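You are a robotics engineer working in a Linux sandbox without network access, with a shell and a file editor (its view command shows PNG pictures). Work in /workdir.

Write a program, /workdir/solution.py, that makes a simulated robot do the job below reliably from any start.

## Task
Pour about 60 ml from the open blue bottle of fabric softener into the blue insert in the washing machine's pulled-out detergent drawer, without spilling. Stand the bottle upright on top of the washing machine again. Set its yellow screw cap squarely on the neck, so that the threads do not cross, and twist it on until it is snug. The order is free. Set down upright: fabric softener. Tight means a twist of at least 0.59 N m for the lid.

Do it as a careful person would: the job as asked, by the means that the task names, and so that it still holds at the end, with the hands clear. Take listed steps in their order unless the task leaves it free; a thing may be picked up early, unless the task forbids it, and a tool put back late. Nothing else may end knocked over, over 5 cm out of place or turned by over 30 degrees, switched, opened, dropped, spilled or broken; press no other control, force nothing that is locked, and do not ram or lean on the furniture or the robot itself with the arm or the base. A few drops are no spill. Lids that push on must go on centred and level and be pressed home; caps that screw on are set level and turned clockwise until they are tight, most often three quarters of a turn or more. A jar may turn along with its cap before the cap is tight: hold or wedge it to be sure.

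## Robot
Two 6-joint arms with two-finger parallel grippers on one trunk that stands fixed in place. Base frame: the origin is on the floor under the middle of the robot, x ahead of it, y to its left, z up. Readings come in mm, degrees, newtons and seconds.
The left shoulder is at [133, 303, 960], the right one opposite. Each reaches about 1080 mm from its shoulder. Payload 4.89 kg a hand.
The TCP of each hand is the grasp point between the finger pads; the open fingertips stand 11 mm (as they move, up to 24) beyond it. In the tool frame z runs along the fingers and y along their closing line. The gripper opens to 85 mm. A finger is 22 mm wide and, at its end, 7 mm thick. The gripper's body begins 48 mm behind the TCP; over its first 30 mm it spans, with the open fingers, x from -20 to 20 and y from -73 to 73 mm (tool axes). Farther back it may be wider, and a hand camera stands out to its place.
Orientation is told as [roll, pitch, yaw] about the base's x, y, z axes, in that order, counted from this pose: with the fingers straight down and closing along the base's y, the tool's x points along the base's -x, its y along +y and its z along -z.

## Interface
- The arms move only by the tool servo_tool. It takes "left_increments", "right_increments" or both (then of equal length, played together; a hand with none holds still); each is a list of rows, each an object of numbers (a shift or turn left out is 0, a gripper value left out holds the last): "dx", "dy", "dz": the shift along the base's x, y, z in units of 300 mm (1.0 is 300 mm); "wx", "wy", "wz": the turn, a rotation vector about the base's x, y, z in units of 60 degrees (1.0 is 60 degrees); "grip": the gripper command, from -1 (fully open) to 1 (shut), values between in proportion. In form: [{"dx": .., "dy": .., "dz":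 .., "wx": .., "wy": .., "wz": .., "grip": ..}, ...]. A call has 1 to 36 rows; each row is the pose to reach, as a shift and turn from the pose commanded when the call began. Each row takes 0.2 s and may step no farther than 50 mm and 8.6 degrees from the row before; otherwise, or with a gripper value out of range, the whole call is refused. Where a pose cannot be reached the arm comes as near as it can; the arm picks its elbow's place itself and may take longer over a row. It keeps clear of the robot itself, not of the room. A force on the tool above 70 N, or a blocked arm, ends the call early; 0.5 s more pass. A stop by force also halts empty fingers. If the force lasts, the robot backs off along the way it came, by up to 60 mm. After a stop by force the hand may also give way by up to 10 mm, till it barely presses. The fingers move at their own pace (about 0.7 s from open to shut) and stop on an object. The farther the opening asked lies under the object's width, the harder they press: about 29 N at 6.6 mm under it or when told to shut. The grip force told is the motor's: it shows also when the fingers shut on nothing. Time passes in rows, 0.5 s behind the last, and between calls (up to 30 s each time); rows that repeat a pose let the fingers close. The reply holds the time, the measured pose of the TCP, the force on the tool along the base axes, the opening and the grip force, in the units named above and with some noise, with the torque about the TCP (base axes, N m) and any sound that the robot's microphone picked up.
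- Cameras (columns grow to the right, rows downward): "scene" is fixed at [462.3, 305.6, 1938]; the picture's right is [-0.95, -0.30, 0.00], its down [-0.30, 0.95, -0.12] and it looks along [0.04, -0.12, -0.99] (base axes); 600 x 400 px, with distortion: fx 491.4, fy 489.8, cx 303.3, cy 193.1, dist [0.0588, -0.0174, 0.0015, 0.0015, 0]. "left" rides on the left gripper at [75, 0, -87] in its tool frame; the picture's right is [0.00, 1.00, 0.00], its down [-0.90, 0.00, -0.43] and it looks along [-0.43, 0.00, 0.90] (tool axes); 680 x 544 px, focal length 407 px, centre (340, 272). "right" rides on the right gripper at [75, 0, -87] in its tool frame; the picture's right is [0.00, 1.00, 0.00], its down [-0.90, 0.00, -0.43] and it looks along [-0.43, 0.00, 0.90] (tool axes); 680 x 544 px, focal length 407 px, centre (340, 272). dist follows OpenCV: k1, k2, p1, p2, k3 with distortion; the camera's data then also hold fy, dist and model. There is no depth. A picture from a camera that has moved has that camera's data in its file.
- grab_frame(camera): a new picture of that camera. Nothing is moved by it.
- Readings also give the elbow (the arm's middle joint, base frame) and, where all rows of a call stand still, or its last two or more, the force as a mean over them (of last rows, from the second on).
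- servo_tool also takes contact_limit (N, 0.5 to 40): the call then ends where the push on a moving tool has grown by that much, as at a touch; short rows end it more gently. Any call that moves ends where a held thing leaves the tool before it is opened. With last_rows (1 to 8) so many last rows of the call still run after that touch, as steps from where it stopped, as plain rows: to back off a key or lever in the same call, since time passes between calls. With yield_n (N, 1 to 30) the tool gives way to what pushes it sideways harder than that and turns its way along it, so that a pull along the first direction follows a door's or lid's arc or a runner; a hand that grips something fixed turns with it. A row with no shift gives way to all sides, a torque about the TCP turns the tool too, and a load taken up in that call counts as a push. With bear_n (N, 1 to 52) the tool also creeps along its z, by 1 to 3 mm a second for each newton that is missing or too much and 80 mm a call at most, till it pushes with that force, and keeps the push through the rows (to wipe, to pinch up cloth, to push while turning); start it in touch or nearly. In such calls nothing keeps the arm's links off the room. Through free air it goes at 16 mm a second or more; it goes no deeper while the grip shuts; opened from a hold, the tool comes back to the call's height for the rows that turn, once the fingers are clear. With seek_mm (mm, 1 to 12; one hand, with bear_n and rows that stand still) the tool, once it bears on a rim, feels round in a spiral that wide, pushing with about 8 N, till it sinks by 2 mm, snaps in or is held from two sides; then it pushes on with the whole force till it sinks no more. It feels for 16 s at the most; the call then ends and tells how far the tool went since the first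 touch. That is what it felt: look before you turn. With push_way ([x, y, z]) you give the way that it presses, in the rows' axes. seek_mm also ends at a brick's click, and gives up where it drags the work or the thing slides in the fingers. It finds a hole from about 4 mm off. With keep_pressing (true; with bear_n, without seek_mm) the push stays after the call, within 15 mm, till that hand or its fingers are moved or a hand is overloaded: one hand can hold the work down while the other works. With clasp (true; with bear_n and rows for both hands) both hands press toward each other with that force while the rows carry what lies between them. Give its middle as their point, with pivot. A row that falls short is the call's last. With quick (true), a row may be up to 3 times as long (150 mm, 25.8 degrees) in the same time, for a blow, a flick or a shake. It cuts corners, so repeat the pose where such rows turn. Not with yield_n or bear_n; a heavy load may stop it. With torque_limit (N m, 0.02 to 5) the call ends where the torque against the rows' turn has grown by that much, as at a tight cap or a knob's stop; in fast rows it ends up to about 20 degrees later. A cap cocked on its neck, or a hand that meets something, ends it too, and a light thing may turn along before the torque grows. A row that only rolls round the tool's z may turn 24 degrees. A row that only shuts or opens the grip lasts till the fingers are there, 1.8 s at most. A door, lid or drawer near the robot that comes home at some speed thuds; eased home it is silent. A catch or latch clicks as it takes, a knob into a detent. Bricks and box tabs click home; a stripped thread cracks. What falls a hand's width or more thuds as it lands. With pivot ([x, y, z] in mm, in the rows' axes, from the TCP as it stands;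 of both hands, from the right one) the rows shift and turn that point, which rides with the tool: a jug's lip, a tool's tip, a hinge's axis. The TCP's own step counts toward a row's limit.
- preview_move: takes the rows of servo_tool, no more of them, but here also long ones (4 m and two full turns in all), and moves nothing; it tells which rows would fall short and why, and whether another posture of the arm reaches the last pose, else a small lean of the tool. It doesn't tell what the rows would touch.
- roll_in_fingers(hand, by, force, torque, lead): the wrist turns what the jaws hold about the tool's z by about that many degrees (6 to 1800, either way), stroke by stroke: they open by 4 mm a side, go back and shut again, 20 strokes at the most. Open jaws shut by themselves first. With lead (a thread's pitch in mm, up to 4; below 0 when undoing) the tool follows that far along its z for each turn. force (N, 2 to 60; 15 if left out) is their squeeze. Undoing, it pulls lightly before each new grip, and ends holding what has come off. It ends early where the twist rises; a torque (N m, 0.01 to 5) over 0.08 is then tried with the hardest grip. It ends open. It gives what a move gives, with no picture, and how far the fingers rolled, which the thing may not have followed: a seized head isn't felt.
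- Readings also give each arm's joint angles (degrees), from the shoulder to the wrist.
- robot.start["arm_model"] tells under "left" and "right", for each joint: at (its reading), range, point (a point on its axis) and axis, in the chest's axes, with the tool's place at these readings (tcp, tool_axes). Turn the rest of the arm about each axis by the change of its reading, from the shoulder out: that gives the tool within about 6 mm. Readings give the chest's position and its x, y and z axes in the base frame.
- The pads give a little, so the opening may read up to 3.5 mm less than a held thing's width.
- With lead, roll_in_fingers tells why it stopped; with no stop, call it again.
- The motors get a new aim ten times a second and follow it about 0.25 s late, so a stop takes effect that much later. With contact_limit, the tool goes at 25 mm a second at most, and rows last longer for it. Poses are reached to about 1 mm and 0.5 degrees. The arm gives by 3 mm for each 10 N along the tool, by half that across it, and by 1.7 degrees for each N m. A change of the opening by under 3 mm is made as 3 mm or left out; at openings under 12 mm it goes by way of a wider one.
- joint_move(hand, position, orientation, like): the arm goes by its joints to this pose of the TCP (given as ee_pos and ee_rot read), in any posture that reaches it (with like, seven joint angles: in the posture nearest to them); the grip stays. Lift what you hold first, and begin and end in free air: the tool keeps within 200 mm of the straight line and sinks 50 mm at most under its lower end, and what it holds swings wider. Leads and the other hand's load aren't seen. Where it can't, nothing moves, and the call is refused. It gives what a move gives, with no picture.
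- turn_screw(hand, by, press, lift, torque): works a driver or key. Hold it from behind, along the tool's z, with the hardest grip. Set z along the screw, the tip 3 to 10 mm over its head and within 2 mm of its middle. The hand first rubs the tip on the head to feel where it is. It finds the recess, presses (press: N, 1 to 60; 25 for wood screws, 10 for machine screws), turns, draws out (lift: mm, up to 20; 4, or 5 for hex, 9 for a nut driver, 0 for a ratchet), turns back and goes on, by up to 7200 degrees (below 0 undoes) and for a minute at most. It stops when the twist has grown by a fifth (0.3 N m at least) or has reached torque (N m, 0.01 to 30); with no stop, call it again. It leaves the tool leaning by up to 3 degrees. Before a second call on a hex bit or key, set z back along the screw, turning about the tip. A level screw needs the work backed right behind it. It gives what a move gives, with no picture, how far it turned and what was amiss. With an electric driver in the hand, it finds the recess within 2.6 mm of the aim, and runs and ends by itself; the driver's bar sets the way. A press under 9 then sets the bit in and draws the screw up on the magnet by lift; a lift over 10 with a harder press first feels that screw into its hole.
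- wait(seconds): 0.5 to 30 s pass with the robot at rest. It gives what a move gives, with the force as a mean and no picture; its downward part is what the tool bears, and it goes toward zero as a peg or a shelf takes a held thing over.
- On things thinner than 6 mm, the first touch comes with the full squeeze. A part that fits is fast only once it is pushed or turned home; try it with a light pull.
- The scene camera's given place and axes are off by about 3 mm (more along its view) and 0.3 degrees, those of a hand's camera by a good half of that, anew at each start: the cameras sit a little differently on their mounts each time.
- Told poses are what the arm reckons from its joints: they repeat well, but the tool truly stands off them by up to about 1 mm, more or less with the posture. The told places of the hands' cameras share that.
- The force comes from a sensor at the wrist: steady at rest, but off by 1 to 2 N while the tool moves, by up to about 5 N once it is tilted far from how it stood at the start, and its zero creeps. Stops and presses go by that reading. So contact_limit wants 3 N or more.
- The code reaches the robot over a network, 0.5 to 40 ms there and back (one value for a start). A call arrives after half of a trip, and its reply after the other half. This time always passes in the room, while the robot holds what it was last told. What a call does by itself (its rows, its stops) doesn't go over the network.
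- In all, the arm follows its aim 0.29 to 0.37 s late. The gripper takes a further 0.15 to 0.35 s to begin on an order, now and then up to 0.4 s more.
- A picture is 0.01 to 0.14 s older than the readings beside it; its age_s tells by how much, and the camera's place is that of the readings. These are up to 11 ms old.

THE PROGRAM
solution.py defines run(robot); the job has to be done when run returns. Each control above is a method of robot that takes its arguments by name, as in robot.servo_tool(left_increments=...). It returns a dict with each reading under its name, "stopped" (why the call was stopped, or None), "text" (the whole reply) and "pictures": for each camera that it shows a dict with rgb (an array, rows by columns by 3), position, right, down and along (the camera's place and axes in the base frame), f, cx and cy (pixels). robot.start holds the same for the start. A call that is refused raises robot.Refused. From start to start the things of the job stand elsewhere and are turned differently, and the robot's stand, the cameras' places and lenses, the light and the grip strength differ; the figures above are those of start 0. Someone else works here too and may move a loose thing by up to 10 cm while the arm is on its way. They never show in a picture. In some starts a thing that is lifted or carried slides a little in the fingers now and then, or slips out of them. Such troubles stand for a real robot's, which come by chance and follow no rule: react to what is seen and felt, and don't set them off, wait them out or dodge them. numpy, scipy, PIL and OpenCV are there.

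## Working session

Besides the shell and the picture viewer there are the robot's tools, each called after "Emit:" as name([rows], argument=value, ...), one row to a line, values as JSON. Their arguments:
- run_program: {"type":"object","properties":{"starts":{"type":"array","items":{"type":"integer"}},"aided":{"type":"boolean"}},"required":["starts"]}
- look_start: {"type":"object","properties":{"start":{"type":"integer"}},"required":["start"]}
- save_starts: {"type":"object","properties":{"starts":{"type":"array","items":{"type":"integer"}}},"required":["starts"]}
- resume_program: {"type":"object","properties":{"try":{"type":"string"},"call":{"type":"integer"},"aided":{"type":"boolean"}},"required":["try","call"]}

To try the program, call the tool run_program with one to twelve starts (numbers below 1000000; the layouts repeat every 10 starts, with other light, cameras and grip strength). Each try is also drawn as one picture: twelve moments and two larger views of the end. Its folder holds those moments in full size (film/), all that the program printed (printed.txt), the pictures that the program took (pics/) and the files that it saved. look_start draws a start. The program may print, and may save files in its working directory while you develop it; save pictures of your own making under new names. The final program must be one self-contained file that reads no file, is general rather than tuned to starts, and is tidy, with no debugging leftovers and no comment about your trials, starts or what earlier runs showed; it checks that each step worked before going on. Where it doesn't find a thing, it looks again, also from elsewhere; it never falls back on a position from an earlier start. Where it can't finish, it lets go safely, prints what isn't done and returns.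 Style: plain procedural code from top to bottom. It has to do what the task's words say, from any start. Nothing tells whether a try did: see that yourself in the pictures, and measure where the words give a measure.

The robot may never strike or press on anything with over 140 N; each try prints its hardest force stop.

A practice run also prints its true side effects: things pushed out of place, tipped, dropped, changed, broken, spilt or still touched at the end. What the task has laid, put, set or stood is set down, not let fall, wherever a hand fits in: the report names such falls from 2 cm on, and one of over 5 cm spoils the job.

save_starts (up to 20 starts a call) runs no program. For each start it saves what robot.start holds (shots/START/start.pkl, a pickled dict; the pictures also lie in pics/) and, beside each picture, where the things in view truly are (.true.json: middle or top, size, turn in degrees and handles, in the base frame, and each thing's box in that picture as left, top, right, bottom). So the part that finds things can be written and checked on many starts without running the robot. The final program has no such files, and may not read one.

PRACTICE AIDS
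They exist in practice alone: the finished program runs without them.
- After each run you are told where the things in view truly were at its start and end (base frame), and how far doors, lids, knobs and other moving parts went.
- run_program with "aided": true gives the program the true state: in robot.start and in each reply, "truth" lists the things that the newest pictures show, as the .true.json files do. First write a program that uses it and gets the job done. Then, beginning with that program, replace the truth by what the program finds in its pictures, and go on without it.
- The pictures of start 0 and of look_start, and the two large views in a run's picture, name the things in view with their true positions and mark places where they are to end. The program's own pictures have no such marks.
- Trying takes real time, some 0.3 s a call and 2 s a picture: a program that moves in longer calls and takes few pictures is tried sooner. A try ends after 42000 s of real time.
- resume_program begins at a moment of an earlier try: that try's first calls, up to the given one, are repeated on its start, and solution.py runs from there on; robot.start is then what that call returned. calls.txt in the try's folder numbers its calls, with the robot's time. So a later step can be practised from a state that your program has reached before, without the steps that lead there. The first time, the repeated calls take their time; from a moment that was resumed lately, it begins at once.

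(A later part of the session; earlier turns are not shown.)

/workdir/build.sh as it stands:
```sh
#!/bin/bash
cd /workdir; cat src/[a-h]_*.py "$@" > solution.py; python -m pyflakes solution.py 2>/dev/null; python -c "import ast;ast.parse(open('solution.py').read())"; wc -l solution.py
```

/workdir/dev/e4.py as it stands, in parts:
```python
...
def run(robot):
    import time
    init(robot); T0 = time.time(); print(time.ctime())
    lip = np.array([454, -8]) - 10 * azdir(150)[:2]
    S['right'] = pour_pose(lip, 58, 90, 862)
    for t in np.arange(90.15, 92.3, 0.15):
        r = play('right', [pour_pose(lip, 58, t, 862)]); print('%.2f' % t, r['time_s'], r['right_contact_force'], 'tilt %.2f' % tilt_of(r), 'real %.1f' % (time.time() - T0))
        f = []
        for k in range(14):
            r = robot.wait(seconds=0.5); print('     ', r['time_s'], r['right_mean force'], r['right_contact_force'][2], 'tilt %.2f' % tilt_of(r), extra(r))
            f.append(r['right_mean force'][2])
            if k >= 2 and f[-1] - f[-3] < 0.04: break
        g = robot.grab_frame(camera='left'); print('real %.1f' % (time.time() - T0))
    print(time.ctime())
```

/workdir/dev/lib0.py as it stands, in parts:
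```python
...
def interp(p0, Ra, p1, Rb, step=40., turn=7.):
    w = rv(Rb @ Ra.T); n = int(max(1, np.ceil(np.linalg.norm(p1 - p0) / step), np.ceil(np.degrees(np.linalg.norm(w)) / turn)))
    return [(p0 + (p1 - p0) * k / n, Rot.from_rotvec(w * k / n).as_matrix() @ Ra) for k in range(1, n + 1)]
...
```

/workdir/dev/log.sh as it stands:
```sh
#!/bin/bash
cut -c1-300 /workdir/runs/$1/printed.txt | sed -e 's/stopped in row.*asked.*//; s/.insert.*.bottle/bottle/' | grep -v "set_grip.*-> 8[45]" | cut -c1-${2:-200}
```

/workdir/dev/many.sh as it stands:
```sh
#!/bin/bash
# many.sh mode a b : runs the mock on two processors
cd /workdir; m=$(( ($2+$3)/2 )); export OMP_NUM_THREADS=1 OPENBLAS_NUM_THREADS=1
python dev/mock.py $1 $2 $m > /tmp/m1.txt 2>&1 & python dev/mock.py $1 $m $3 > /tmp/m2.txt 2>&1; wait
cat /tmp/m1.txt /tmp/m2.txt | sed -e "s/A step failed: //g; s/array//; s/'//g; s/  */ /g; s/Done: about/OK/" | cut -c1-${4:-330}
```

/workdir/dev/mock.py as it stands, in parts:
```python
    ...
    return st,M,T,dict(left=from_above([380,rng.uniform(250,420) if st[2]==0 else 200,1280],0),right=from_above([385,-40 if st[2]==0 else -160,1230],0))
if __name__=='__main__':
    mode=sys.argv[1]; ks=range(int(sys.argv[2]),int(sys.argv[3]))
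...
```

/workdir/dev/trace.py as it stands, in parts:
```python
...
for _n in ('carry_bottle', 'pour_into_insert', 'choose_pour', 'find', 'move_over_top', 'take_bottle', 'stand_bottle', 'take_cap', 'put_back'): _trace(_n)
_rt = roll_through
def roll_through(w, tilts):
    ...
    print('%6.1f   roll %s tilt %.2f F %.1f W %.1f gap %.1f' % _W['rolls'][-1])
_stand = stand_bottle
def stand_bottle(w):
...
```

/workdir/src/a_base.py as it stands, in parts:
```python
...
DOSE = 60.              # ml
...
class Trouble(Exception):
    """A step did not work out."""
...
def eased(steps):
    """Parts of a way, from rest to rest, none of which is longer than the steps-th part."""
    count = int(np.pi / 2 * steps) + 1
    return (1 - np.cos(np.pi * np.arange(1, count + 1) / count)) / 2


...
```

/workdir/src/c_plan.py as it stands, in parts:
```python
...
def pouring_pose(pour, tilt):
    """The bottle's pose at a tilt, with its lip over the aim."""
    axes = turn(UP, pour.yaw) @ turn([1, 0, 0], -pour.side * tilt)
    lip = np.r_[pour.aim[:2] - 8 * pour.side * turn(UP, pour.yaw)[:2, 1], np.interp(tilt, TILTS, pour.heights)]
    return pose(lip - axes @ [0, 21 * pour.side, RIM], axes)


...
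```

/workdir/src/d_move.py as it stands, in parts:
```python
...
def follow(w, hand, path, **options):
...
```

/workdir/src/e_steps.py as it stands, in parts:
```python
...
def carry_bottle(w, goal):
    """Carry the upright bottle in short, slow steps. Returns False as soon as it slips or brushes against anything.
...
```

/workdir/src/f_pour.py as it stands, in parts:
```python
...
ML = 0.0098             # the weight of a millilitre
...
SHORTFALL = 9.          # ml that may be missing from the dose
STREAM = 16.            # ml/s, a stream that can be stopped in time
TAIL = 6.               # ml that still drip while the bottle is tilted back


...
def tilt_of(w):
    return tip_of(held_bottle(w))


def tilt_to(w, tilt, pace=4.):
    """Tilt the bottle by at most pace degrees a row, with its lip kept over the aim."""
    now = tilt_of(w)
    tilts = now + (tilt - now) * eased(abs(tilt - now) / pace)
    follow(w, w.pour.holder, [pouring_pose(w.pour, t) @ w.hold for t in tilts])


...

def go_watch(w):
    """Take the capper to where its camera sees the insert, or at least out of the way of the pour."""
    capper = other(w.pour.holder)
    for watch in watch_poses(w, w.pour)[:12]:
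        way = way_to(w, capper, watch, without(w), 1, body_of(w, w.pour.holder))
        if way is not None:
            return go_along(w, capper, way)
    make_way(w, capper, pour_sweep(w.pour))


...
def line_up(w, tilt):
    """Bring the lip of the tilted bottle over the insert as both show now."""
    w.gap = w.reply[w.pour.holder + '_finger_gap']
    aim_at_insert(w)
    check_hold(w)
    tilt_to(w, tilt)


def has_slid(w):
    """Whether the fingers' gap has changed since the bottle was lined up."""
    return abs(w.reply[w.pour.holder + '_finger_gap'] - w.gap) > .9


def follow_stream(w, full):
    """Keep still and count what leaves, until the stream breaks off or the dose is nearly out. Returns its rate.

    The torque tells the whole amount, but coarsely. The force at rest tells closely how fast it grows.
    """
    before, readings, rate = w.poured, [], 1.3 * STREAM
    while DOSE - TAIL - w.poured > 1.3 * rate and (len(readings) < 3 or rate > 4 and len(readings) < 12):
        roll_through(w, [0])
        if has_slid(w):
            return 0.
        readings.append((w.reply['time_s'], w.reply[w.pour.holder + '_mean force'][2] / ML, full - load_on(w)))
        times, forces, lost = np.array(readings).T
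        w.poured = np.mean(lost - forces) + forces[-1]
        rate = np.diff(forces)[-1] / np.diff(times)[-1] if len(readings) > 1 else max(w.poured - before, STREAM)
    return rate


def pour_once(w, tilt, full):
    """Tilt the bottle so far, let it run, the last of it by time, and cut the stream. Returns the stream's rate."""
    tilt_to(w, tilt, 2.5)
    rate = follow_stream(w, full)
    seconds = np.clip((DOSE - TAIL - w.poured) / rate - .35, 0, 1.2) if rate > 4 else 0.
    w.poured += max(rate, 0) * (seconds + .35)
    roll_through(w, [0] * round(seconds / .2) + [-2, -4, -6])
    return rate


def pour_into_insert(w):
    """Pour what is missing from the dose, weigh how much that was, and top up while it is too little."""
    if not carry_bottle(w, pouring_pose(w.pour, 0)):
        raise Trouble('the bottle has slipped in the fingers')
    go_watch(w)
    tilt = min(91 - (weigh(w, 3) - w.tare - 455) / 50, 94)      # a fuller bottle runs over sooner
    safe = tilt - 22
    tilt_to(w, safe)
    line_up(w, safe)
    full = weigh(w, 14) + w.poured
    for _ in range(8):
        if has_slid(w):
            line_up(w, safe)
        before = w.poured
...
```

Emit:
run_program(starts=[35])

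```text
start 35: the program ran to its end; ended at 249 s after 115 calls; force stops 0; side effects: none; picture: runs/032_start35/film.png
truly, at the start (base frame, mm): fabric softener middle [571.0, 129.0, 981.0], turned 14.0 degrees; detergent insert middle [454.0, -8.0, 766.0], turned 0.0 degrees; washing machine top top [640.0, 310.0, 850.0], turned -90.0 degrees
truly, at the end (base frame, mm): fabric softener middle [598.0, 270.0, 981.0], turned 40.0 degrees; detergent insert middle [454.0, -8.0, 766.0], turned 0.0 degrees; lid middle [598.0, 270.0, 1099.0], turned -147.0 degrees; washing machine programme dial middle [633.0, 68.0, 779.0], turned to 0.0 degrees (shut 0.0, open 300.0); gall soap bottle cap middle [674.0, 410.0, 1019.0], turned -90.0 degrees; washing machine detergent drawer middle [454.0, -33.0, 763.0], slid to 170.0 (shut 0.0, open 170.0); gall soap bottle middle [674.0, 410.0, 938.0], turned -90.0 degrees
truly, parts that move: washing machine detergent drawer slides from 0 (shut) to 170 (open) mm: 170 at the start, 170 to 170 on the way, 170 at the end; washing machine programme dial turns from 0 (shut) to 300 (open) degrees: 0 at the start, 0 to 0 on the way, 0 at the end; washing machine start key slides from 0 (shut) to 2 (open) mm: -0 at the start, -0 to -0 on the way, -0 at the end; washing machine power key slides from 0 (shut) to 2 (open) mm: -0 at the start, -0 to -0 on the way, -0 at the end; washing machine door turns from 0 (shut) to 125 (open) degrees: 0 at the start, 0 to 0 on the way, 0 at the end; tumble dryer programme dial turns from 0 (shut) to 210 (open) degrees: 0 at the start, 0 to 0 on the way, 0 at the end
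 ] yaw -162> share 0.75 
  18.8 has_stayed ['left', 'bottle'] -> True <[567.  130.8 850. ] yaw 18> share 0.75 
  20.6 has_stayed ['left', 'bottle'] -> True <[567.2 130.9 850. ] yaw 18> share 0.75 
  24.9 set_grip ['right'] -> 60.800 35.1
  24.9 take_bottle  -> None 
  38.2 carry_bottle  -> True 
  45.8 weigh  -> 430.376 tilt 0.1 tare 12 gap 60.8
  52.0 aim_at_insert  -> None <[446.   -4.3 741. ] yaw 2> share 0.66
  52.0 check_hold  -> None share 0.81 lip error [5.  0.6 1.6]
  72.6 weigh  -> 423.770 tilt 69.8 tare 12 gap 60.8
  76.8   roll [0.0] tilt 91.90 F -963.3 W 403.1 gap 60.8
  77.7   roll [0.0] tilt 91.90 F -948.0 W 388.4 gap 60.8
  77.7 follow_stream  -> 17.007 tilt 91.90 poured 35.6
  79.7   roll [0.0, 0.0, 0.0, 0.0, -2.0, -4.0, -6.0] tilt 85.80 F 0.0 W 357.9 gap 60.8
  79.7 pour_once  -> 17.007 asked 91.72 poured 54.0 real 90673
 101.4 weigh  -> 360.510 tilt 69.6 tare 12 gap 60.8
 101.4 pour_into_insert  -> None 
 136.7 carry_bottle  -> True 
 140.8   servo right {'contact_limit': 4} p [589.5, 261.7, 960.3] F [-3.0, 0.9, -8.7] gap 60.8 | stopped in row 18 (right hand): the force on the tool changed by as much as was asked; the commanded pose now 
 142.1 set_grip ['right'] -> 85.000 
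 142.1 stand_bottle  -> None 
 145.1 set_grip ['right'] -> 60.800 35.4
 156.8 has_stayed ['left', 'cap'] -> True <[797.3 222.6 868. ] yaw 0> share 0.66 
 158.5 has_stayed ['left', 'cap'] -> True <[797.8 222.3 868. ] yaw 0> share 0.69 
 163.7 set_grip ['left'] -> 49.500 34.7
 166.2 cap_in_hand  -> <[797.6 225.3 992.4] yaw 0> share 1.00 
 166.2 take_cap  -> <[797.6 225.3 992.4] yaw 0> 
 169.4 cap_in_hand  -> <[ 630.1  271.3 1166. ] yaw 0> share 0.97 
 176.9   servo left {'bear_n': 8} p [595.8, 275.7, 1141.4] F [0.25, -1.2, 7.09] gap 49.5 | 
 176.9 cap_in_hand  -> <[ 595.1  278.6 1131.5] yaw -0> share 0.97 
 188.6   servo left {'bear_n': 8, 'seek_mm': 4} p [596.8, 277.5, 1113.3] F [1.38, -0.93, 5.96] gap 49.5 | the left tool went since the first touch: [1.2, 1.9, -28.1] / stopped in row 18 (left hand): it sank and bears again, or is held from two sides; the commanded pose is now t
 188.6 cap_in_hand  -> <[ 596.3  280.  1103. ] yaw 0> share 0.97 
 188.6 seat_cap  -> True mouth [ 595.5  278.5 1087. ]
 233.5 set_grip ['left'] -> 49.500 35.8
 242.0 tighten_cap  -> True ([0.2, 0.05, 0.71], [0.47, -0.59, -1.09], [600.9, 277.7, 1114.2])
 243.2 set_grip ['left'] -> 85.000 
 246.6 set_grip ['right'] -> 84.600 
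Done: about 63 ml poured, and the bottle stands closed on the machine.
```

```bash
cd /workdir && ls runs | tail -4 && dev/log.sh 032_start35 170 && head -3 runs/031_start26/printed.txt | cut -c1-100 && ls runs/032_start35 runs/032_start35/pics
```

```text
029_start26
030_start26
031_start26
032_start35
real 90246.60780072212
   0.0 survey  -> None {bottle': '<[569.7 125.9 850. ] yaw 13>', 'cap': '<[795.4 217.9 868. ] yaw 0>', 'soap': '<[669.7 413.3 850. ] yaw -6>'}
   0.0 choose_pour  -> right yaw 45 side 1 wrist -1 aim [451.5  -7.7] lip 868 
   7.2 has_stayed ['left', 'bottle'] -> True <[567.1 130.7 850. ] yaw -162> share 0.75 
  18.8 has_stayed ['left', 'bottle'] -> True <[567.  130.8 850. ] yaw 18> share 0.75 
  20.6 has_stayed ['left', 'bottle'] -> True <[567.2 130.9 850. ] yaw 18> share 0.75 
  24.9 set_grip ['right'] -> 60.800 35.1
  24.9 take_bottle  -> None 
  38.2 carry_bottle  -> True 
  45.8 weigh  -> 430.376 tilt 0.1 tare 12 gap 60.8
  52.0 aim_at_insert  -> None <[446.   -4.3 741. ] yaw 2> share 0.66
  52.0 check_hold  -> None share 0.81 lip error [5.  0.6 1.6]
  72.6 weigh  -> 423.770 tilt 69.8 tare 12 gap 60.8
  76.8   roll [0.0] tilt 91.90 F -963.3 W 403.1 gap 60.8
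  77.7   roll [0.0] tilt 91.90 F -948.0 W 388.4 gap 60.8
  77.7 follow_stream  -> 17.007 tilt 91.90 poured 35.6
  79.7   roll [0.0, 0.0, 0.0, 0.0, -2.0, -4.0, -6.0] tilt 85.80 F 0.0 W 357.9 gap 60.8
  79.7 pour_once  -> 17.007 asked 91.72 poured 54.0 real 90673
 101.4 weigh  -> 360.510 tilt 69.6 tare 12 gap 60.8
 101.4 pour_into_insert  -> None 
 136.7 carry_bottle  -> True 
 140.8   servo right {'contact_limit': 4} p [589.5, 261.7, 960.3] F [-3.0, 0.9, -8.7] gap 60.8 | 
 142.1 stand_bottle  -> None 
 145.1 set_grip ['right'] -> 60.800 35.4
 156.8 has_stayed ['left', 'cap'] -> True <[797.3 222.6 868. ] yaw 0> share 0.66 
 158.5 has_stayed ['left', 'cap'] -> True <[797.8 222.3 868. ] yaw 0> share 0.69 
 163.7 set_grip ['left'] -> 49.500 34.7
 166.2 cap_in_hand  -> <[797.6 225.3 992.4] yaw 0> share 1.00 
 166.2 take_cap  -> <[797.6 225.3 992.4] yaw 0> 
 169.4 cap_in_hand  -> <[ 630.1  271.3 1166. ] yaw 0> share 0.97 
 176.9   servo left {'bear_n': 8} p [595.8, 275.7, 1141.4] F [0.25, -1.2, 7.09] gap 49.5 | 
 176.9 cap_in_hand  -> <[ 595.1  278.6 1131.5] yaw -0> share 0.97 
 188.6   servo left {'bear_n': 8, 'seek_mm': 4} p [596.8, 277.5, 1113.3] F [1.38, -0.93, 5.96] gap 49.5 | the left tool went since the first touch: [1.2, 1.9, -28.1] / st
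 188.6 cap_in_hand  -> <[ 596.3  280.  1103. ] yaw 0> share 0.97 
 188.6 seat_cap  -> True mouth [ 595.5  278.5 1087. ]
 233.5 set_grip ['left'] -> 49.500 35.8
 242.0 tighten_cap  -> True ([0.2, 0.05, 0.71], [0.47, -0.59, -1.09], [600.9, 277.7, 1114.2])
Done: about 63 ml poured, and the bottle stands closed on the machine.
real 86326.51292085648
   0.0 survey  -> None {'insert': '<[499.9  16.1 741. ] yaw 61>', 'bottle': '<[553.9 223.7 850. ] ya
   0.0 choose_pour  -> right yaw 58 side 1 wrist -1 aim [499.9  16.1] lip 868 
runs/032_start35:
calls.txt
film
film.png
pics
printed.txt
solution.py

runs/032_start35/pics:
000_left.json
000_left.png
000_right.json
000_right.png
000_scene.json
000_scene.png
003_left.json
003_left.png
009_left.json
009_left.png
011_left.json
011_left.png
032_left.json
032_left.png
033_left.json
033_left.png
034_scene.json
034_scene.png
077_left.json
077_left.png
110_left.json
110_left.png
112_left.json
112_left.png
117_left.json
117_left.png
119_left.json
119_left.png
124_left.json
124_left.png
127_left.json
127_left.png
143_left.json
143_left.png
```

View /workdir/runs/032_start35/film.png

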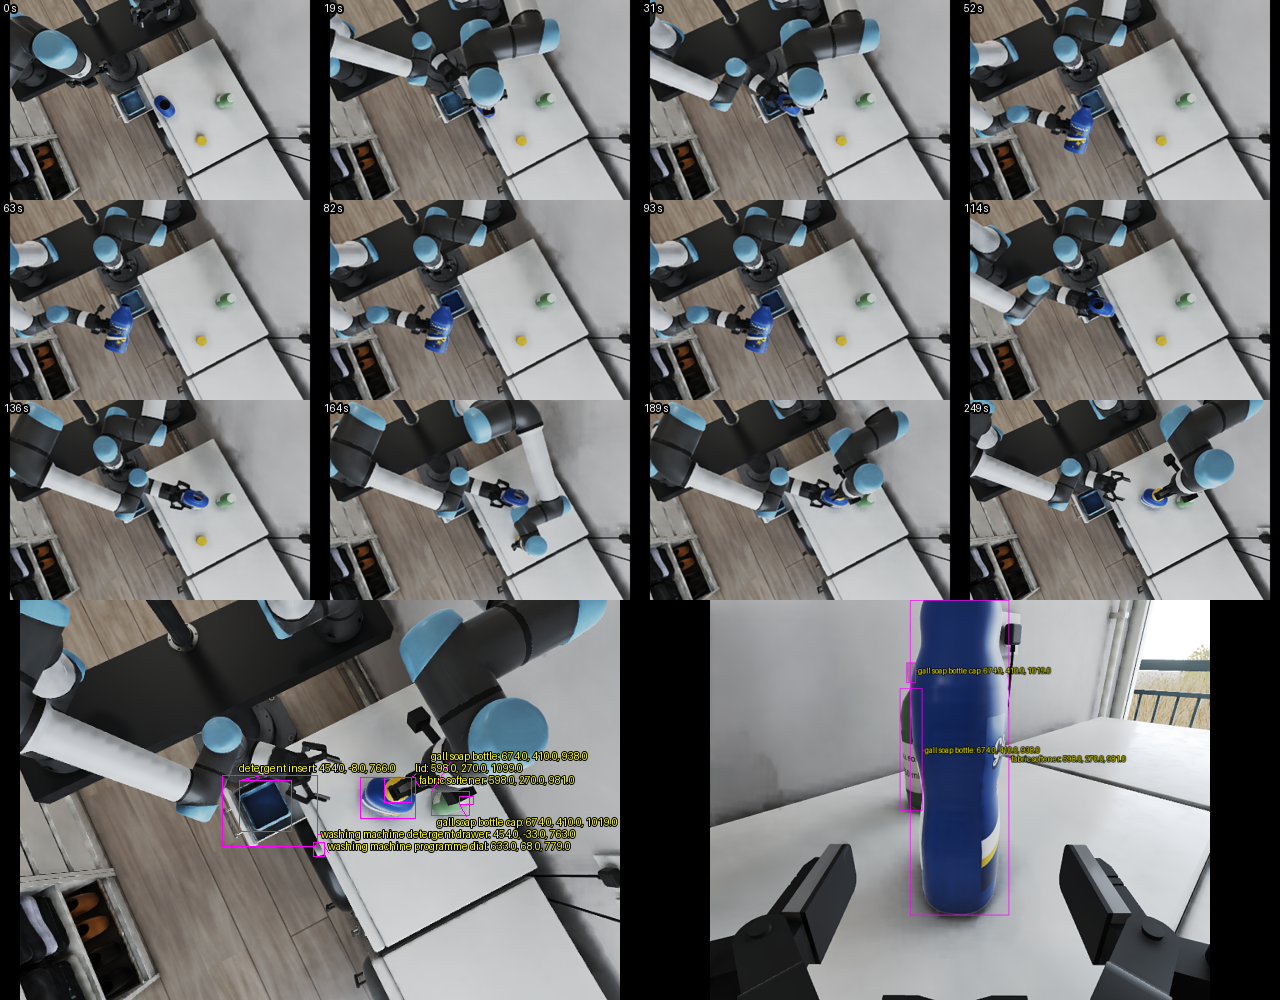

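```bash
cd /workdir && python - <<'E'
s=open('src/f_pour.py').read()
s=s.replace("TAIL = 6.               # ml that still drip while the bottle is tilted back\n","TAIL = 7.               # ml that still drip while the bottle is tilted back\nDELAY = 0.35            # s by which the arm follows its orders\n")
a=s.index('def tilt_to'); b=s.index('def go_watch')
s=s[:a]+'''def tilts_toward(w, tilt, pace):
    now = tilt_of(w)
    return now + (tilt - now) * eased(abs(tilt - now) / pace)


def tilt_through(w, tilts):
    """Take the bottle through these tilts, one a row, with its lip kept over the aim."""
    follow(w, w.pour.holder, [pouring_pose(w.pour, tilt) @ w.hold for tilt in tilts])


def tilt_to(w, tilt):
    tilt_through(w, tilts_toward(w, tilt, 4))


'''+s[b:]
a=s.index('def follow_stream')
s=s[:a]+'''def follow_stream(w, full):
    """Keep still and count what leaves, until the stream breaks off or the dose is nearly out. Returns its rate.

    The torque tells the whole amount, but coarsely. The force at rest tells closely how fast it grows.
    """
    before, readings = w.poured, []
    for count in range(12):
        servo(w, w.pour.holder, [{}])
        readings.append((w.reply['time_s'], w.reply[w.pour.holder + '_mean force'][2] / ML, full - load_on(w)))
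        times, forces, lost = np.array(readings).T
        w.poured = np.mean(lost - forces) + forces[-1]
        rate = np.diff(forces)[-1] / np.diff(times)[-1] if count else max(w.poured - before, STREAM)
        if has_slid(w) or DOSE - TAIL - w.poured < 1.3 * rate or count > 1 and rate < 4:
            break
    return max(rate, 0.)


def pour_once(w, tilt, full):
    """Tilt the bottle so far, let it run, the last of it by time, and cut the stream. Returns the stream's rate.

    A small amount would be gone before it could be felt, so all of it is poured by time.
    """
    rise, rate = tilts_toward(w, tilt, 2.5), STREAM
    if DOSE - w.poured > 36:
        tilt_through(w, rise)
        rise, rate = [], follow_stream(w, full)
    seconds = np.clip((DOSE - TAIL - w.poured) / rate - DELAY, 0, 1.2) if rate > 4 and not has_slid(w) else 0.
    w.poured += rate * (seconds + DELAY) + TAIL
    tilt_through(w, [*rise, *[tilt] * round(seconds / .2), tilt - 2, tilt - 4, tilt - 6])
    return rate


def pour_into_insert(w):
    """Pour what is missing from the dose, weigh how much that was, and top up while it is too little."""
    if not carry_bottle(w, pouring_pose(w.pour, 0)):
        raise Trouble('the bottle has slipped in the fingers')
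    go_watch(w)
    tilt = min(91.1 - (weigh(w, 3) - w.tare - 455) / 50, 94)    # a fuller bottle runs over sooner
    safe = tilt - 22
    tilt_to(w, safe)
    line_up(w, safe)
    full = weigh(w, 14) + w.poured
    for _ in range(8):
        if has_slid(w):
            line_up(w, safe)
        before = w.poured
        rate = pour_once(w, tilt, full)
        tilt_to(w, safe)
        w.poured = full - weigh(w, 14)
        if w.poured > DOSE - SHORTFALL:
            return
        rate *= (w.poured - before) / (DOSE - before)
        tilt += np.clip(1.9 - rate / 10, -.6, 1.3)              # the weaker the stream was, the farther next time
    raise Trouble('too little comes out of the bottle')
'''
open('src/f_pour.py','w').write(s)
t=open('dev/trace.py').read()
a=t.index('_rt = roll_through'); b=t.index('_stand = stand_bottle')
t=t[:a]+'''_lo = load_on
def load_on(w):
    r = _lo(w); h = w.pour.holder
    if hasattr(w, 'hold') and tilt_of(w) > 80: print('%6.1f   still tilt %.2f F %.1f W %.1f' % (w.reply['time_s'], tilt_of(w), w.reply.get(h + '_mean force', [0, 0, 0])[2] / ML, r))
    return r
'''+t[b:]
open('dev/trace.py','w').write(t)
E
cat > dev/simdose.py <<'E'
import sys,glob,numpy as np
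G={}
exec(''.join(open(f).read() for f in sorted(glob.glob('src/[a-f]_*.py'))),G)
from types import SimpleNamespace as NS
def trial(seed,verbose=False,sd=.6,mean=89.6):
    r=np.random.default_rng(seed)
    S=NS(th=0.,p=0.,q=0.,on=False,t=0.,bf=0.,bt=0.,awake=0,gain=r.uniform(.85,1.2),passes=0,on0=r.normal(mean,sd),slope=r.uniform(44,54),hist=[0.]*7,live=0,err=0)
    w=NS(pour=NS(holder='right'),reply={'time_s':0,'right_finger_gap':61},poured=0.,things={},tare=-455)
    def adv(dt,goal):
        n=round(dt/.05); a=S.hist[-1]
        for k in range(n):
            S.hist.append(a+(goal-a)*(k+1)/n); S.th=S.hist[-7]+S.err
            h=(S.th-S.on0)*S.slope-S.p
            if abs(S.hist[-7]-S.hist[-8])>.02: S.awake=1.8
            S.awake-=.05
            if h>12: S.on=S.on or S.awake>0
            if h<-8 or (S.awake<0 and S.q<10.5): S.on=False
            want=S.gain*np.interp(h,[-8,0,35,60,90,110,143,190,300],[5,7,11,15,18,24,39,55,90])*S.on
            S.q+=(want-S.q)*.05/(.1 if want>S.q else .42); S.p+=S.q*.05; S.t+=.05; S.live+=.05*(S.th>84)
    def reply(): w.reply={'time_s':S.t,'right_finger_gap':61,'right_mean force':[0,0,(S.p-.15*S.q+S.bf+r.normal(0,1.2))*.0098]}; S.L=-(S.p+S.bt+r.normal(0,3.8))
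    def through(w,ts):
        adv(.1,S.hist[-1])
        if ts[0]<80 and max(ts)>85: S.passes+=1; S.err=r.normal(0,.2)
        for t in ts: adv(.2,t)
        adv(.55,ts[-1]); S.bf=r.normal(0,26); S.bt=r.normal(0,4.7); reply()
        if verbose: print('%.1f max %.2f p %.0f q %.0f est %.0f'%(S.t,max(ts),S.p,S.q,w.poured),len(ts))
    def servo(w,h,rows):
        adv(.85,S.hist[-1]); reply()
        if verbose: print('%.1f   still p %.0f q %.0f'%(S.t,S.p,S.q))
    tb=r.normal(0,1.5)
    def weigh(w,n): adv(2,S.hist[-1]); return -S.p+r.normal(0,6/n**.5)
    G.update(tilt_through=through,servo=servo,load_on=lambda w:S.L+tb,tilt_of=lambda w:S.hist[-1],weigh=weigh)
    for n in ('carry_bottle','pouring_pose','go_watch','aim_at_insert','check_hold'): G[n]=lambda *a:True
    try: G['pour_into_insert'](w)
    except G['Trouble']: pass
    return S.p,S.passes,S.live
if __name__=='__main__':
  for mean in (88.6,89.1,89.6,90.1,90.6,92):
    x=np.array([trial(s,mean=mean,sd=.4) for s in range(400)]); print(mean,'mean %.1f sd %.1f'%(x[:,0].mean(),x[:,0].std()),np.percentile(x[:,0],[0,1,5,25,50,75,95,99,100]).round(),np.bincount(x[:,1].astype(int)),'live %.1f'%x[:,2].mean())
  if len(sys.argv)>1:
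    for s in range(3): trial(s,True,0,89.2+.6*s); print()
E
python dev/simdose.py v; grep -n "tilt\|pour" dev/mock.py | head -20
```

```text
88.6 mean 62.0 sd 8.8 [ 47.  48.  52.  56.  60.  66.  79.  91. 110.] [  0 305  76  19] live 5.2
89.1 mean 59.1 sd 5.9 [48. 49. 51. 55. 59. 63. 69. 76. 90.] [  0 221 132  47] live 6.5
89.6 mean 58.9 sd 5.2 [46. 48. 51. 55. 59. 63. 68. 71. 75.] [  0 123 212  65] live 8.2
90.1 mean 59.1 sd 5.1 [47. 49. 51. 55. 59. 62. 68. 72. 75.] [  0  38 278  81   3] live 10.0
90.6 mean 58.6 sd 5.0 [48. 49. 51. 55. 59. 62. 66. 71. 76.] [  0   5 229 141  25] live 12.1
92 mean 58.7 sd 5.0 [47. 48. 51. 55. 58. 62. 67. 71. 78.] [  0   0   6 200 161  33] live 19.1
8.2 max 69.14 p 0 q 0 est 0 28
9.1 max 69.14 p 0 q 0 est 0 1
14.6 max 91.14 p 11 q 17 est 0 14
15.4   still p 24 q 15
16.3   still p 37 q 13
17.1   still p 47 q 12
18.8 max 91.14 p 59 q 1 est 60 5
20.8 max 84.34 p 59 q 0 est 60 7

8.2 max 69.04 p 0 q 0 est 0 28
9.1 max 69.04 p 0 q 0 est 0 1
14.6 max 91.04 p 7 q 13 est 0 14
15.4   still p 18 q 12
16.3   still p 27 q 11
17.1   still p 32 q 2
18.0   still p 33 q 0
19.2 max 89.04 p 33 q 0 est 39 3
21.3 max 84.25 p 33 q 0 est 39 7
28.5 max 92.34 p 61 q 2 est 60 23
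30.6 max 85.48 p 62 q 0 est 60 7

8.2 max 68.98 p 0 q 0 est 0 28
9.1 max 68.98 p 0 q 0 est 0 1
14.6 max 90.98 p 4 q 10 est 0 14
15.4   still p 13 q 9
16.3   still p 20 q 5
17.1   still p 21 q 1
18.4 max 88.98 p 21 q 0 est 36 3
20.4 max 84.18 p 21 q 0 est 36 7
26.1 max 92.28 p 30 q 15 est 19 15
26.9   still p 43 q 14
28.2 max 90.28 p 54 q 2 est 62 3
30.2 max 85.42 p 54 q 0 est 62 7

12:        s.worst=(1e9,''); s.log=[]; s.torque=0; s.shove=shove; s.drop=DROPS; s.ml=rng.uniform(330,480); s.poured=0; s.looks=0; s.start=s.reply(); s.start['pictures']={c:c for c in ('scene','left','right')}
38:        tilt=np.degrees(np.arccos(np.clip(s.T['bottle'][2,2],-1,1))); over=s.ml-(450-(tilt-90)*45) if tilt>60 else 0
39:        d=max(0,over)*(1-np.exp(-dt*.6)); s.ml-=d; s.poured+=d; s.t+=dt
96:    p=getattr(W['w'],'pour',None); b=np.linalg.inv(M)@m.T['bottle']
97:    print(label,'t %.0f cpu %.0f looks %d'%(m.t,time.time()-t0,m.looks),(p.holder,round(p.yaw),p.side,p.wrist,round(p.heights[-1])) if p else None,'station',b[:2,3],round(yaw_of(b)),'ml %.0f'%m.poured,'worst',m.worst,[l.replace(' poured, and the bottle stands closed on the machine.','') for l in m.log if not l.startswith(('flip','A step failed: left the'))],err,flush=True)
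```

```bash
cd /workdir && ./build.sh dev/trace.py && time dev/many.sh real 0 20 200
```

```text
1496 solution.py
0 t 276 cpu 5 looks 13 (right, 60, 1, -1, 868) station [214. 231.] 60 ml 54 worst (-11.6, right, servo, ([556., 294., 960.]), 186) [b, OK 54 ml] 
1 t 252 cpu 5 looks 11 (right, 45, 1, -1, 868) station [212. 199.] 45 ml 64 worst (-3.8, left, servo, ([ 161., 20., 1112.]), 166) [OK 64 ml] 
2 t 383 cpu 13 looks 29 (right, 30, 1, -1, 868) station [373. 128.] 75 ml 61 worst (-8.8, left, servo, ([590., 199., 925.]), 306) [c-, cannot stand the cap upright within reach., c-, cannot stand the 
3 t 271 cpu 5 looks 13 (right, 30, 1, -1, 868) station [249. 195.] -150 ml 63 worst (-0.0, right, servo, ([637., 262., 960.]), 267) [b, OK 63 ml] 
4 t 296 cpu 5 looks 13 (right, 30, 1, -1, 868) station [251. 192.] -150 ml 66 worst (-0.9, right, servo, ([ 415., 277., 1074.]), 38) [b, OK 66 ml] 
5 t 296 cpu 6 looks 13 (right, 45, 1, -1, 868) station [247. 201.] 45 ml 66 worst (-5.1, right, servo, ([587., 265., 985.]), 199) [b, OK 66 ml] 
6 t 267 cpu 5 looks 13 (right, 30, 1, -1, 868) station [256. 199.] 30 ml 60 worst (-10.9, right, servo, ([ 572., -127., 877.]), 82) [b, OK 60 ml] 
7 t 276 cpu 5 looks 13 (left, 270, 1, -1, 868) station [295. 196.] 165 ml 54 worst (-0.0, left, servo, ([639., -44., 960.]), 273) [b, OK 54 ml] 
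8 t 263 cpu 4 looks 13 (right, 150, -1, 1, 884) station [ 94. 130.] 150 ml 61 worst (-1.9, right, servo, ([ 331., -118., 890.]), 81) [b, OK 61 ml] 
9 t 298 cpu 5 looks 13 (right, 45, 1, -1, 868) station [211. 232.] -135 ml 66 worst (-9.1, left, servo, ([ 441., 423., 1276.]), 1) [b, OK 66 ml] 
10 t 298 cpu 5 looks 13 (right, 60, 1, -1, 868) station [213. 236.] 60 ml 65 worst (-6.6, left, servo, ([ 338., 17., 1000.]), 214) [b, OK 65 ml] 
11 t 256 cpu 6 looks 11 (right, 45, 1, -1, 868) station [250. 201.] 45 ml 63 worst (-8.2, right, servo, ([607., 237., 985.]), 157) [OK 63 ml] 
12 t 314 cpu 13 looks 21 (right, 60, 1, -1, 868) station [285. 161.] 60 ml 60 worst (-7.2, right, servo, ([588., -74., 876.]), 86) [c-, cannot stand the cap upright within reach., c0, OK 60 ml] 
13 t 292 cpu 5 looks 13 (right, 30, 1, -1, 868) station [210. 196.] -150 ml 66 worst (-0.0, right, servo, ([598., 263., 960.]), 289) [b, OK 66 ml] 
14 t 299 cpu 6 looks 13 (right, 45, 1, -1, 868) station [252. 202.] -135 ml 66 worst (-4.5, right, servo, ([ 612., -125., 877.]), 165) [b, OK 66 ml] 
15 t 272 cpu 5 looks 11 (right, 45, 1, -1, 868) station [213. 192.] -135 ml 67 worst (-0.0, right, servo, ([553., 257., 960.]), 269) [OK 67 ml] 
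16 t 271 cpu 5 looks 13 (right, 60, 1, -1, 876) station [209. 228.] 60 ml 54 worst (-7.8, left, servo, ([374., 17., 995.]), 186) [b, OK 54 ml] 
17 t 296 cpu 5 looks 13 (left, -45, 1, -1, 868) station [287. 197.] -180 ml 66 worst (-3.2, left, servo, ([ 203., -209., 876.]), 168) [b, OK 66 ml] 
18 t 264 cpu 4 looks 13 (right, 150, -1, 1, 884) station [ 92. 132.] -30 ml 63 worst (-1.0, left, servo, ([ 637., 209., 1063.]), 195) [b, OK 63 ml] 
19 t 281 cpu 5 looks 13 (right, 45, 1, -1, 868) station [248. 201.] 45 ml 63 worst (-0.0, right, servo, ([588., 265., 960.]), 277) [b, OK 63 ml] 
real	1m4.535s
user	2m0.302s
sys	0m7.302s
```

```bash
cd /workdir && grep "^2 t" /tmp/m1.txt | cut -c1-700; grep -n "DROPS" dev/mock.py | cut -c1-220
```

```text
2 t 383 cpu 13 looks 29 ('right', 30, 1, -1, 868) station [373. 128.] 75 ml 61 worst (-8.8, 'left', 'servo', array([590., 199., 925.]), 306) ['c-', 'A step failed: cannot stand the cap upright within reach.', 'c-', 'A step failed: cannot stand the cap upright within reach.', 'c0', 'Done: about 61 ml'] 
7:import os; DROPS=int(os.environ.get('DROPS',0))
12:        s.worst=(1e9,''); s.log=[]; s.torque=0; s.shove=shove; s.drop=DROPS; s.ml=rng.uniform(330,480); s.poured=0; s.looks=0; s.start=s.reply(); s.start['pictures']={c:c for c in ('scene','left','right')}
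113:        if mode=='real': play(k,*real(k%20),seed=k,shove=None if DROPS else [None,None,'bottle','cap'][k//10%4])
```

Emit:
run_program(starts=[38,47])

```text
start 38: the program ran to its end; ended at 307 s after 164 calls; force stops 0; side effects: none; picture: runs/033_start38/film.png
truly, at the start (base frame, mm): fabric softener middle [466.0, 274.0, 981.0], turned 13.0 degrees; detergent insert middle [397.0, 39.0, 766.0], turned 169.0 degrees; washing machine top top [590.0, 310.0, 850.0], turned -90.0 degrees
truly, at the end (base frame, mm): fabric softener middle [390.0, 209.0, 981.0], turned -33.0 degrees; detergent insert middle [397.0, 39.0, 766.0], turned 169.0 degrees; washing machine top top [590.0, 310.0, 850.0], turned -90.0 degrees; lid middle [390.0, 209.0, 1098.0], turned -8.0 degrees; washing machine detergent drawer middle [404.0, -33.0, 763.0], slid to 170.0 (shut 0.0, open 170.0)
truly, parts that move: washing machine programme dial turns from 0 (shut) to 300 (open) degrees: 0 at the start, 0 to 0 on the way, 0 at the end; washing machine detergent drawer slides from 0 (shut) to 170 (open) mm: 170 at the start, 170 to 170 on the way, 170 at the end; washing machine start key slides from 0 (shut) to 2 (open) mm: -0 at the start, -0 to -0 on the way, -0 at the end; washing machine power key slides from 0 (shut) to 2 (open) mm: -0 at the start, -0 to -0 on the way, -0 at the end; tumble dryer programme dial turns from 0 (shut) to 210 (open) degrees: 0 at the start, 0 to 0 on the way, 0 at the end; washing machine door turns from 0 (shut) to 125 (open) degrees: 0 at the start, 0 to 0 on the way, 0 at the end
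] yaw 150> share 1.00 
  56.7 set_grip ['right'] -> 61.300 29.2
  56.7 take_bottle  -> None 
  70.9 carry_bottle  -> True 
  82.4 weigh  -> 301.059 tilt 0.1 tare -84 gap 61.3
  88.7 aim_at_insert  -> None <[397.1  43.5 741. ] yaw 80> share 0.66
  88.7 check_hold  -> None share 0.56 lip error [-13.5   0.8   2.7]
 110.2 weigh  -> 305.856 tilt 70.5 tare -84 gap 61.3
 114.5   still tilt 92.50 F -248.0 W 305.8
 115.4   still tilt 92.50 F -249.0 W 305.8
 116.2   still tilt 92.50 F -251.0 W 305.5
 116.2 follow_stream  -> 0.000 tilt 92.50 poured -1.5
 117.5 pour_once  -> 0.000 asked 92.49 poured 5.5 real 92280
 140.0 weigh  -> 298.291 tilt 70.8 tare -84 gap 61.3
 144.5   still tilt 93.60 F -271.4 W 294.3
 145.4   still tilt 93.60 F -259.2 W 284.8
 146.2   still tilt 93.60 F -254.1 W 281.3
 147.1   still tilt 93.60 F -256.1 W 290.8
 147.1 follow_stream  -> 0.000 tilt 93.60 poured 22.1
 148.4 pour_once  -> 0.000 asked 93.79 poured 29.1 real 92608
 170.9 weigh  -> 275.219 tilt 70.3 tare -84 gap 59.6
 170.9 aim_at_insert  -> None <[397.   43.7 741. ] yaw 80> share 0.66
 170.9 check_hold  -> None share 0.59 lip error [-16.4   0.8  10.3]
 177.4 pour_once  -> 16.000 asked 95.09 poured 60.0 real 92892
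 200.1 weigh  -> 250.188 tilt 70.7 tare -84 gap 59.6
 200.1 pour_into_insert  -> None 
 222.1 carry_bottle  -> True 
 226.7   servo right {'contact_limit': 4} p [405.4, 201.5, 948.6] F [1.3, -0.4, -1.9] gap 58.5 | stopped in row 20 (right hand): the force on the tool changed by as much as was asked; the commanded pose now 
 227.9 set_grip ['right'] -> 85.100 
 227.9 stand_bottle  -> None 
 231.3 set_grip ['right'] -> 61.300 29.6
 238.9 has_stayed ['left', 'cap'] -> True <[750.2 217.4 868. ] yaw 0> share 0.53 
 240.7 has_stayed ['left', 'cap'] -> True <[749.9 217.7 868. ] yaw 0> share 0.69 
 245.8 set_grip ['left'] -> 49.600 29.9
 248.1 cap_in_hand  -> <[751.7 214.8 987.7] yaw 1> share 1.00 
 248.1 take_cap  -> <[751.7 214.8 987.7] yaw 1> 
 252.6 cap_in_hand  -> <[ 439.5  190.  1166.4] yaw -14> share 0.97 
 260.7   servo left {'bear_n': 8} p [397.1, 205.6, 1112.3] F [0.33, 0.42, 1.87] gap 49.6 | 
 260.7 cap_in_hand  -> <[ 398.   202.5 1097.2] yaw -15> share 1.00 
 260.7 seat_cap  -> True mouth None
 292.5 set_grip ['left'] -> 49.600 29.7
 300.0 tighten_cap  -> True ([-0.02, -0.05, 0.73], [-0.14, -0.08, -0.73], [397.5, 206.9, 1111.2])
 301.5 set_grip ['left'] -> 85.100 
 305.0 set_grip ['right'] -> 85.100 
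Done: about 56 ml poured, and the bottle stands closed on the machine.

start 47: the program ran to its end; ended at 312 s after 158 calls; force stops 0; side effects: none; picture: runs/033_start47/film.png
truly, at the start (base frame, mm): fabric softener middle [744.0, 77.0, 981.0], turned -115.0 degrees; detergent insert middle [329.0, -100.0, 766.0], turned -148.0 degrees; washing machine top top [672.0, -21.0, 850.0], turned -135.0 degrees
truly, at the end (base frame, mm): fabric softener middle [651.0, -77.0, 981.0], turned -63.0 degrees; detergent insert middle [329.0, -100.0, 766.0], turned -148.0 degrees; washing machine top top [672.0, -21.0, 850.0], turned -135.0 degrees; lid middle [651.0, -77.0, 1098.0], turned -33.0 degrees; gall soap bottle cap middle [871.0, -79.0, 1019.0], turned -135.0 degrees; washing machine programme dial middle [496.0, -187.0, 779.0], turned to 0.0 degrees (shut 0.0, open 300.0); gall soap bottle middle [871.0, -79.0, 938.0], turned -135.0 degrees; washing machine detergent drawer middle [297.0, -132.0, 763.0], slid to 170.0 (shut 0.0, open 170.0)
truly, parts that move: washing machine programme dial turns from 0 (shut) to 300 (open) degrees: 0 at the start, 0 to 0 on the way, 0 at the end; washing machine detergent drawer slides from 0 (shut) to 170 (open) mm: 170 at the start, 170 to 170 on the way, 170 at the end; tumble dryer programme dial turns from 0 (shut) to 210 (open) degrees: 0 at the start, 0 to 0 on the way, 0 at the end; washing machine door turns from 0 (shut) to 125 (open) degrees: 0 at the start, 0 to 0 on the way, 0 at the end
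ommanded pose now 
  26.8 set_grip ['right'] -> 85.300 
  29.1 move_over_top ['bottle'] -> True 
  33.0 has_stayed ['right', 'bottle'] -> True <[639.8 -51.6 850. ] yaw 119> share 0.84 
  43.1 has_stayed ['right', 'bottle'] -> True <[639.8 -51.5 850. ] yaw 118> share 0.84 
  45.0 has_stayed ['right', 'bottle'] -> True <[639.7 -51.5 850. ] yaw 118> share 0.84 
  49.4 set_grip ['left'] -> 61.100 41.5
  49.4 take_bottle  -> None 
  73.5 carry_bottle  -> True 
  83.1 weigh  -> 297.267 tilt 0.1 tare -75 gap 61.1
  89.4 aim_at_insert  -> None <[329.3 -96.6 741. ] yaw 33> share 0.81
  89.4 check_hold  -> None share 0.50 lip error [ 0.9 -0.3 -0.9]
 111.0 weigh  -> 298.316 tilt 70.9 tare -75 gap 61.1
 115.3   still tilt 92.89 F -307.1 W 282.4
 116.2   still tilt 92.89 F -294.9 W 278.7
 117.0   still tilt 92.89 F -283.7 W 254.3
 117.0 follow_stream  -> 14.031 tilt 92.89 poured 38.1
 119.1 pour_once  -> 14.031 asked 92.76 poured 60.0 real 92404
 141.7 weigh  -> 257.642 tilt 70.9 tare -75 gap 61.1
 146.3 pour_once  -> 16.000 asked 93.71 poured 60.0 real 92661
 168.9 weigh  -> 249.630 tilt 70.9 tare -75 gap 61.1
 173.4 pour_once  -> 16.000 asked 94.94 poured 61.3 real 92902
 196.1 weigh  -> 239.548 tilt 70.7 tare -75 gap 61.1
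 196.1 pour_into_insert  -> None 
 225.2 carry_bottle  -> True 
 229.5   servo left {'contact_limit': 4} p [638.8, -50.6, 961.4] F [2.9, -1.7, 1.8] gap 61.1 | stopped in row 19 (left hand): the force on the tool changed by as much as was asked; the commanded pose now l
 231.0 set_grip ['left'] -> 85.300 
 231.0 stand_bottle  -> None 
 234.4 set_grip ['left'] -> 60.500 41.6
 239.5 has_stayed ['right', 'cap'] -> True <[ 720.6 -196.8  868. ] yaw 0> share 0.59 
 241.2 has_stayed ['right', 'cap'] -> True <[ 720.2 -196.5  868. ] yaw 0> share 0.62 
 246.5 set_grip ['right'] -> 49.100 41.4
 248.8 cap_in_hand  -> <[ 720.7 -195.4  993.5] yaw 0> share 0.97 
 248.8 take_cap  -> <[ 720.7 -195.4  993.5] yaw 0> 
 253.5 cap_in_hand  -> <[ 674.3  -44.6 1166. ] yaw 15> share 0.94 
 261.4   servo right {'bear_n': 8} p [644.2, -64.4, 1111.3] F [0.6, -0.12, 3.34] gap 49.1 | 
 261.4 cap_in_hand  -> <[ 643.9  -63.2 1102.3] yaw 15> share 0.94 
 261.4 seat_cap  -> True mouth [ 643.7  -63.9 1087. ]
 293.2 set_grip ['right'] -> 50.000 42.0
 303.5 tighten_cap  -> True ([-0.05, 0.28, -0.88], [-0.31, 0.06, 0.67], [644.4, -66.8, 1111.1])
 305.8 set_grip ['right'] -> 85.300 
 310.0 set_grip ['left'] -> 85.300 
Not done: the closed bottle does not show standing where it was left.
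```

```bash
cd /workdir && dev/log.sh 033_start38 170 && ls runs/033_start38/pics | grep png | tr '\n' ' '; echo; dev/log.sh 033_start47 170 | head -12; ls runs/033_start47/pics | grep png | tr '\n' ' '
```

```text
   0.0 survey  -> None {bottle': '<[476.5 277.  850. ] yaw 11>', 'cap': '<[760.3 220.7 868. ] yaw 0>', 'soap': '<[736.2 469.4 850. ] yaw -7>'}
   0.0 choose_pour  -> right yaw 150 side -1 wrist 1 aim [404.7  32.4] lip 884 
   5.5 has_stayed ['left', 'bottle'] -> True <[467.8 270.1 850. ] yaw 11> share 0.72 
   8.3 has_stayed ['left', 'bottle'] -> True <[464.8 271.2 850. ] yaw 11> share 0.88 
  13.8 set_grip ['left'] -> 41.700 29.8
  22.1   servo left {'contact_limit': 4} p [405.5, 201.1, 1103.9] F [0.2, 0.0, -2.1] gap 41.7 | 
  26.0 move_over_top ['bottle'] -> True 
  27.9 has_stayed ['left', 'bottle'] -> True <[403.3 199.1 850. ] yaw 154> share 0.97 
  30.7 has_stayed ['left', 'bottle'] -> True <[403.7 199.2 850. ] yaw -24> share 0.94 
  35.9 set_grip ['left'] -> 41.700 29.7
  41.0   servo left {'contact_limit': 4} p [405.1, 201.9, 1104.8] F [0.2, 0.0, -2.5] gap 41.7 | 
  44.7 move_over_top ['bottle'] -> True 
  45.6 has_stayed ['left', 'bottle'] -> True <[405.2 200.9 850. ] yaw -30> share 1.00 
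  50.3 has_stayed ['left', 'bottle'] -> True <[405.  200.8 850. ] yaw -30> share 0.97 
  52.3 has_stayed ['left', 'bottle'] -> True <[405.6 200.8 850. ] yaw 150> share 1.00 
  56.7 set_grip ['right'] -> 61.300 29.2
  56.7 take_bottle  -> None 
  70.9 carry_bottle  -> True 
  82.4 weigh  -> 301.059 tilt 0.1 tare -84 gap 61.3
  88.7 aim_at_insert  -> None <[397.1  43.5 741. ] yaw 80> share 0.66
  88.7 check_hold  -> None share 0.56 lip error [-13.5   0.8   2.7]
 110.2 weigh  -> 305.856 tilt 70.5 tare -84 gap 61.3
 114.5   still tilt 92.50 F -248.0 W 305.8
 115.4   still tilt 92.50 F -249.0 W 305.8
 116.2   still tilt 92.50 F -251.0 W 305.5
 116.2 follow_stream  -> 0.000 tilt 92.50 poured -1.5
 117.5 pour_once  -> 0.000 asked 92.49 poured 5.5 real 92280
 140.0 weigh  -> 298.291 tilt 70.8 tare -84 gap 61.3
 144.5   still tilt 93.60 F -271.4 W 294.3
 145.4   still tilt 93.60 F -259.2 W 284.8
 146.2   still tilt 93.60 F -254.1 W 281.3
 147.1   still tilt 93.60 F -256.1 W 290.8
 147.1 follow_stream  -> 0.000 tilt 93.60 poured 22.1
 148.4 pour_once  -> 0.000 asked 93.79 poured 29.1 real 92608
 170.9 weigh  -> 275.219 tilt 70.3 tare -84 gap 59.6
 170.9 aim_at_insert  -> None <[397.   43.7 741. ] yaw 80> share 0.66
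 170.9 check_hold  -> None share 0.59 lip error [-16.4   0.8  10.3]
 177.4 pour_once  -> 16.000 asked 95.09 poured 60.0 real 92892
 200.1 weigh  -> 250.188 tilt 70.7 tare -84 gap 59.6
 200.1 pour_into_insert  -> None 
 222.1 carry_bottle  -> True 
 226.7   servo right {'contact_limit': 4} p [405.4, 201.5, 948.6] F [1.3, -0.4, -1.9] gap 58.5 | 
 227.9 stand_bottle  -> None 
 231.3 set_grip ['right'] -> 61.300 29.6
 238.9 has_stayed ['left', 'cap'] -> True <[750.2 217.4 868. ] yaw 0> share 0.53 
 240.7 has_stayed ['left', 'cap'] -> True <[749.9 217.7 868. ] yaw 0> share 0.69 
 245.8 set_grip ['left'] -> 49.600 29.9
 248.1 cap_in_hand  -> <[751.7 214.8 987.7] yaw 1> share 1.00 
 248.1 take_cap  -> <[751.7 214.8 987.7] yaw 1> 
 252.6 cap_in_hand  -> <[ 439.5  190.  1166.4] yaw -14> share 0.97 
 260.7   servo left {'bear_n': 8} p [397.1, 205.6, 1112.3] F [0.33, 0.42, 1.87] gap 49.6 | 
 260.7 cap_in_hand  -> <[ 398.   202.5 1097.2] yaw -15> share 1.00 
 260.7 seat_cap  -> True mouth None
 292.5 set_grip ['left'] -> 49.600 29.7
 300.0 tighten_cap  -> True ([-0.02, -0.05, 0.73], [-0.14, -0.08, -0.73], [397.5, 206.9, 1111.2])
Done: about 56 ml poured, and the bottle stands closed on the machine.
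000_left.png 000_right.png 000_scene.png 003_left.png 006_left.png 017_left.png 021_left.png 031_left.png 034_left.png 036_left.png 057_left.png 058_left.png 059_scene.png 127_left.png 128_left.png 129_scene.png 149_left.png 168_left.png 170_left.png 175_left.png 177_left.png 182_left.png 197_left.png 
   0.0 survey  -> None {bottle': '<[739.3  69.9 850. ] yaw 66>', 'cap': '<[ 715.2 -202.2  868. ] yaw 0>', 'soap': '<[880.  -79.2 850. ] yaw 30>'}
   0.0 choose_pour  -> left yaw 285 side 1 wrist -1 aim [ 321.6 -103.3] lip 868 
   7.6 has_stayed ['right', 'bottle'] -> True <[741.2  76.2 850. ] yaw 65> share 0.91 
  10.4 has_stayed ['right', 'bottle'] -> True <[741.4  76.2 850. ] yaw 66> share 0.66 
  15.6 set_grip ['right'] -> 42.400 40.7
  24.7   servo right {'contact_limit': 4} p [640.8, -58.0, 1103.7] F [0.6, 0.1, -1.8] gap 42.4 | 
  29.1 move_over_top ['bottle'] -> True 
  33.0 has_stayed ['right', 'bottle'] -> True <[639.8 -51.6 850. ] yaw 119> share 0.84 
  43.1 has_stayed ['right', 'bottle'] -> True <[639.8 -51.5 850. ] yaw 118> share 0.84 
  45.0 has_stayed ['right', 'bottle'] -> True <[639.7 -51.5 850. ] yaw 118> share 0.84 
  49.4 set_grip ['left'] -> 61.100 41.5
  49.4 take_bottle  -> None 
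000_left.png 000_right.png 000_scene.png 003_right.png 006_right.png 018_right.png 023_right.png 026_right.png 054_right.png 055_right.png 136_right.png 159_right.png 161_right.png 166_right.png 168_right.png 173_right.png 190_right.png 191_scene.png 
```

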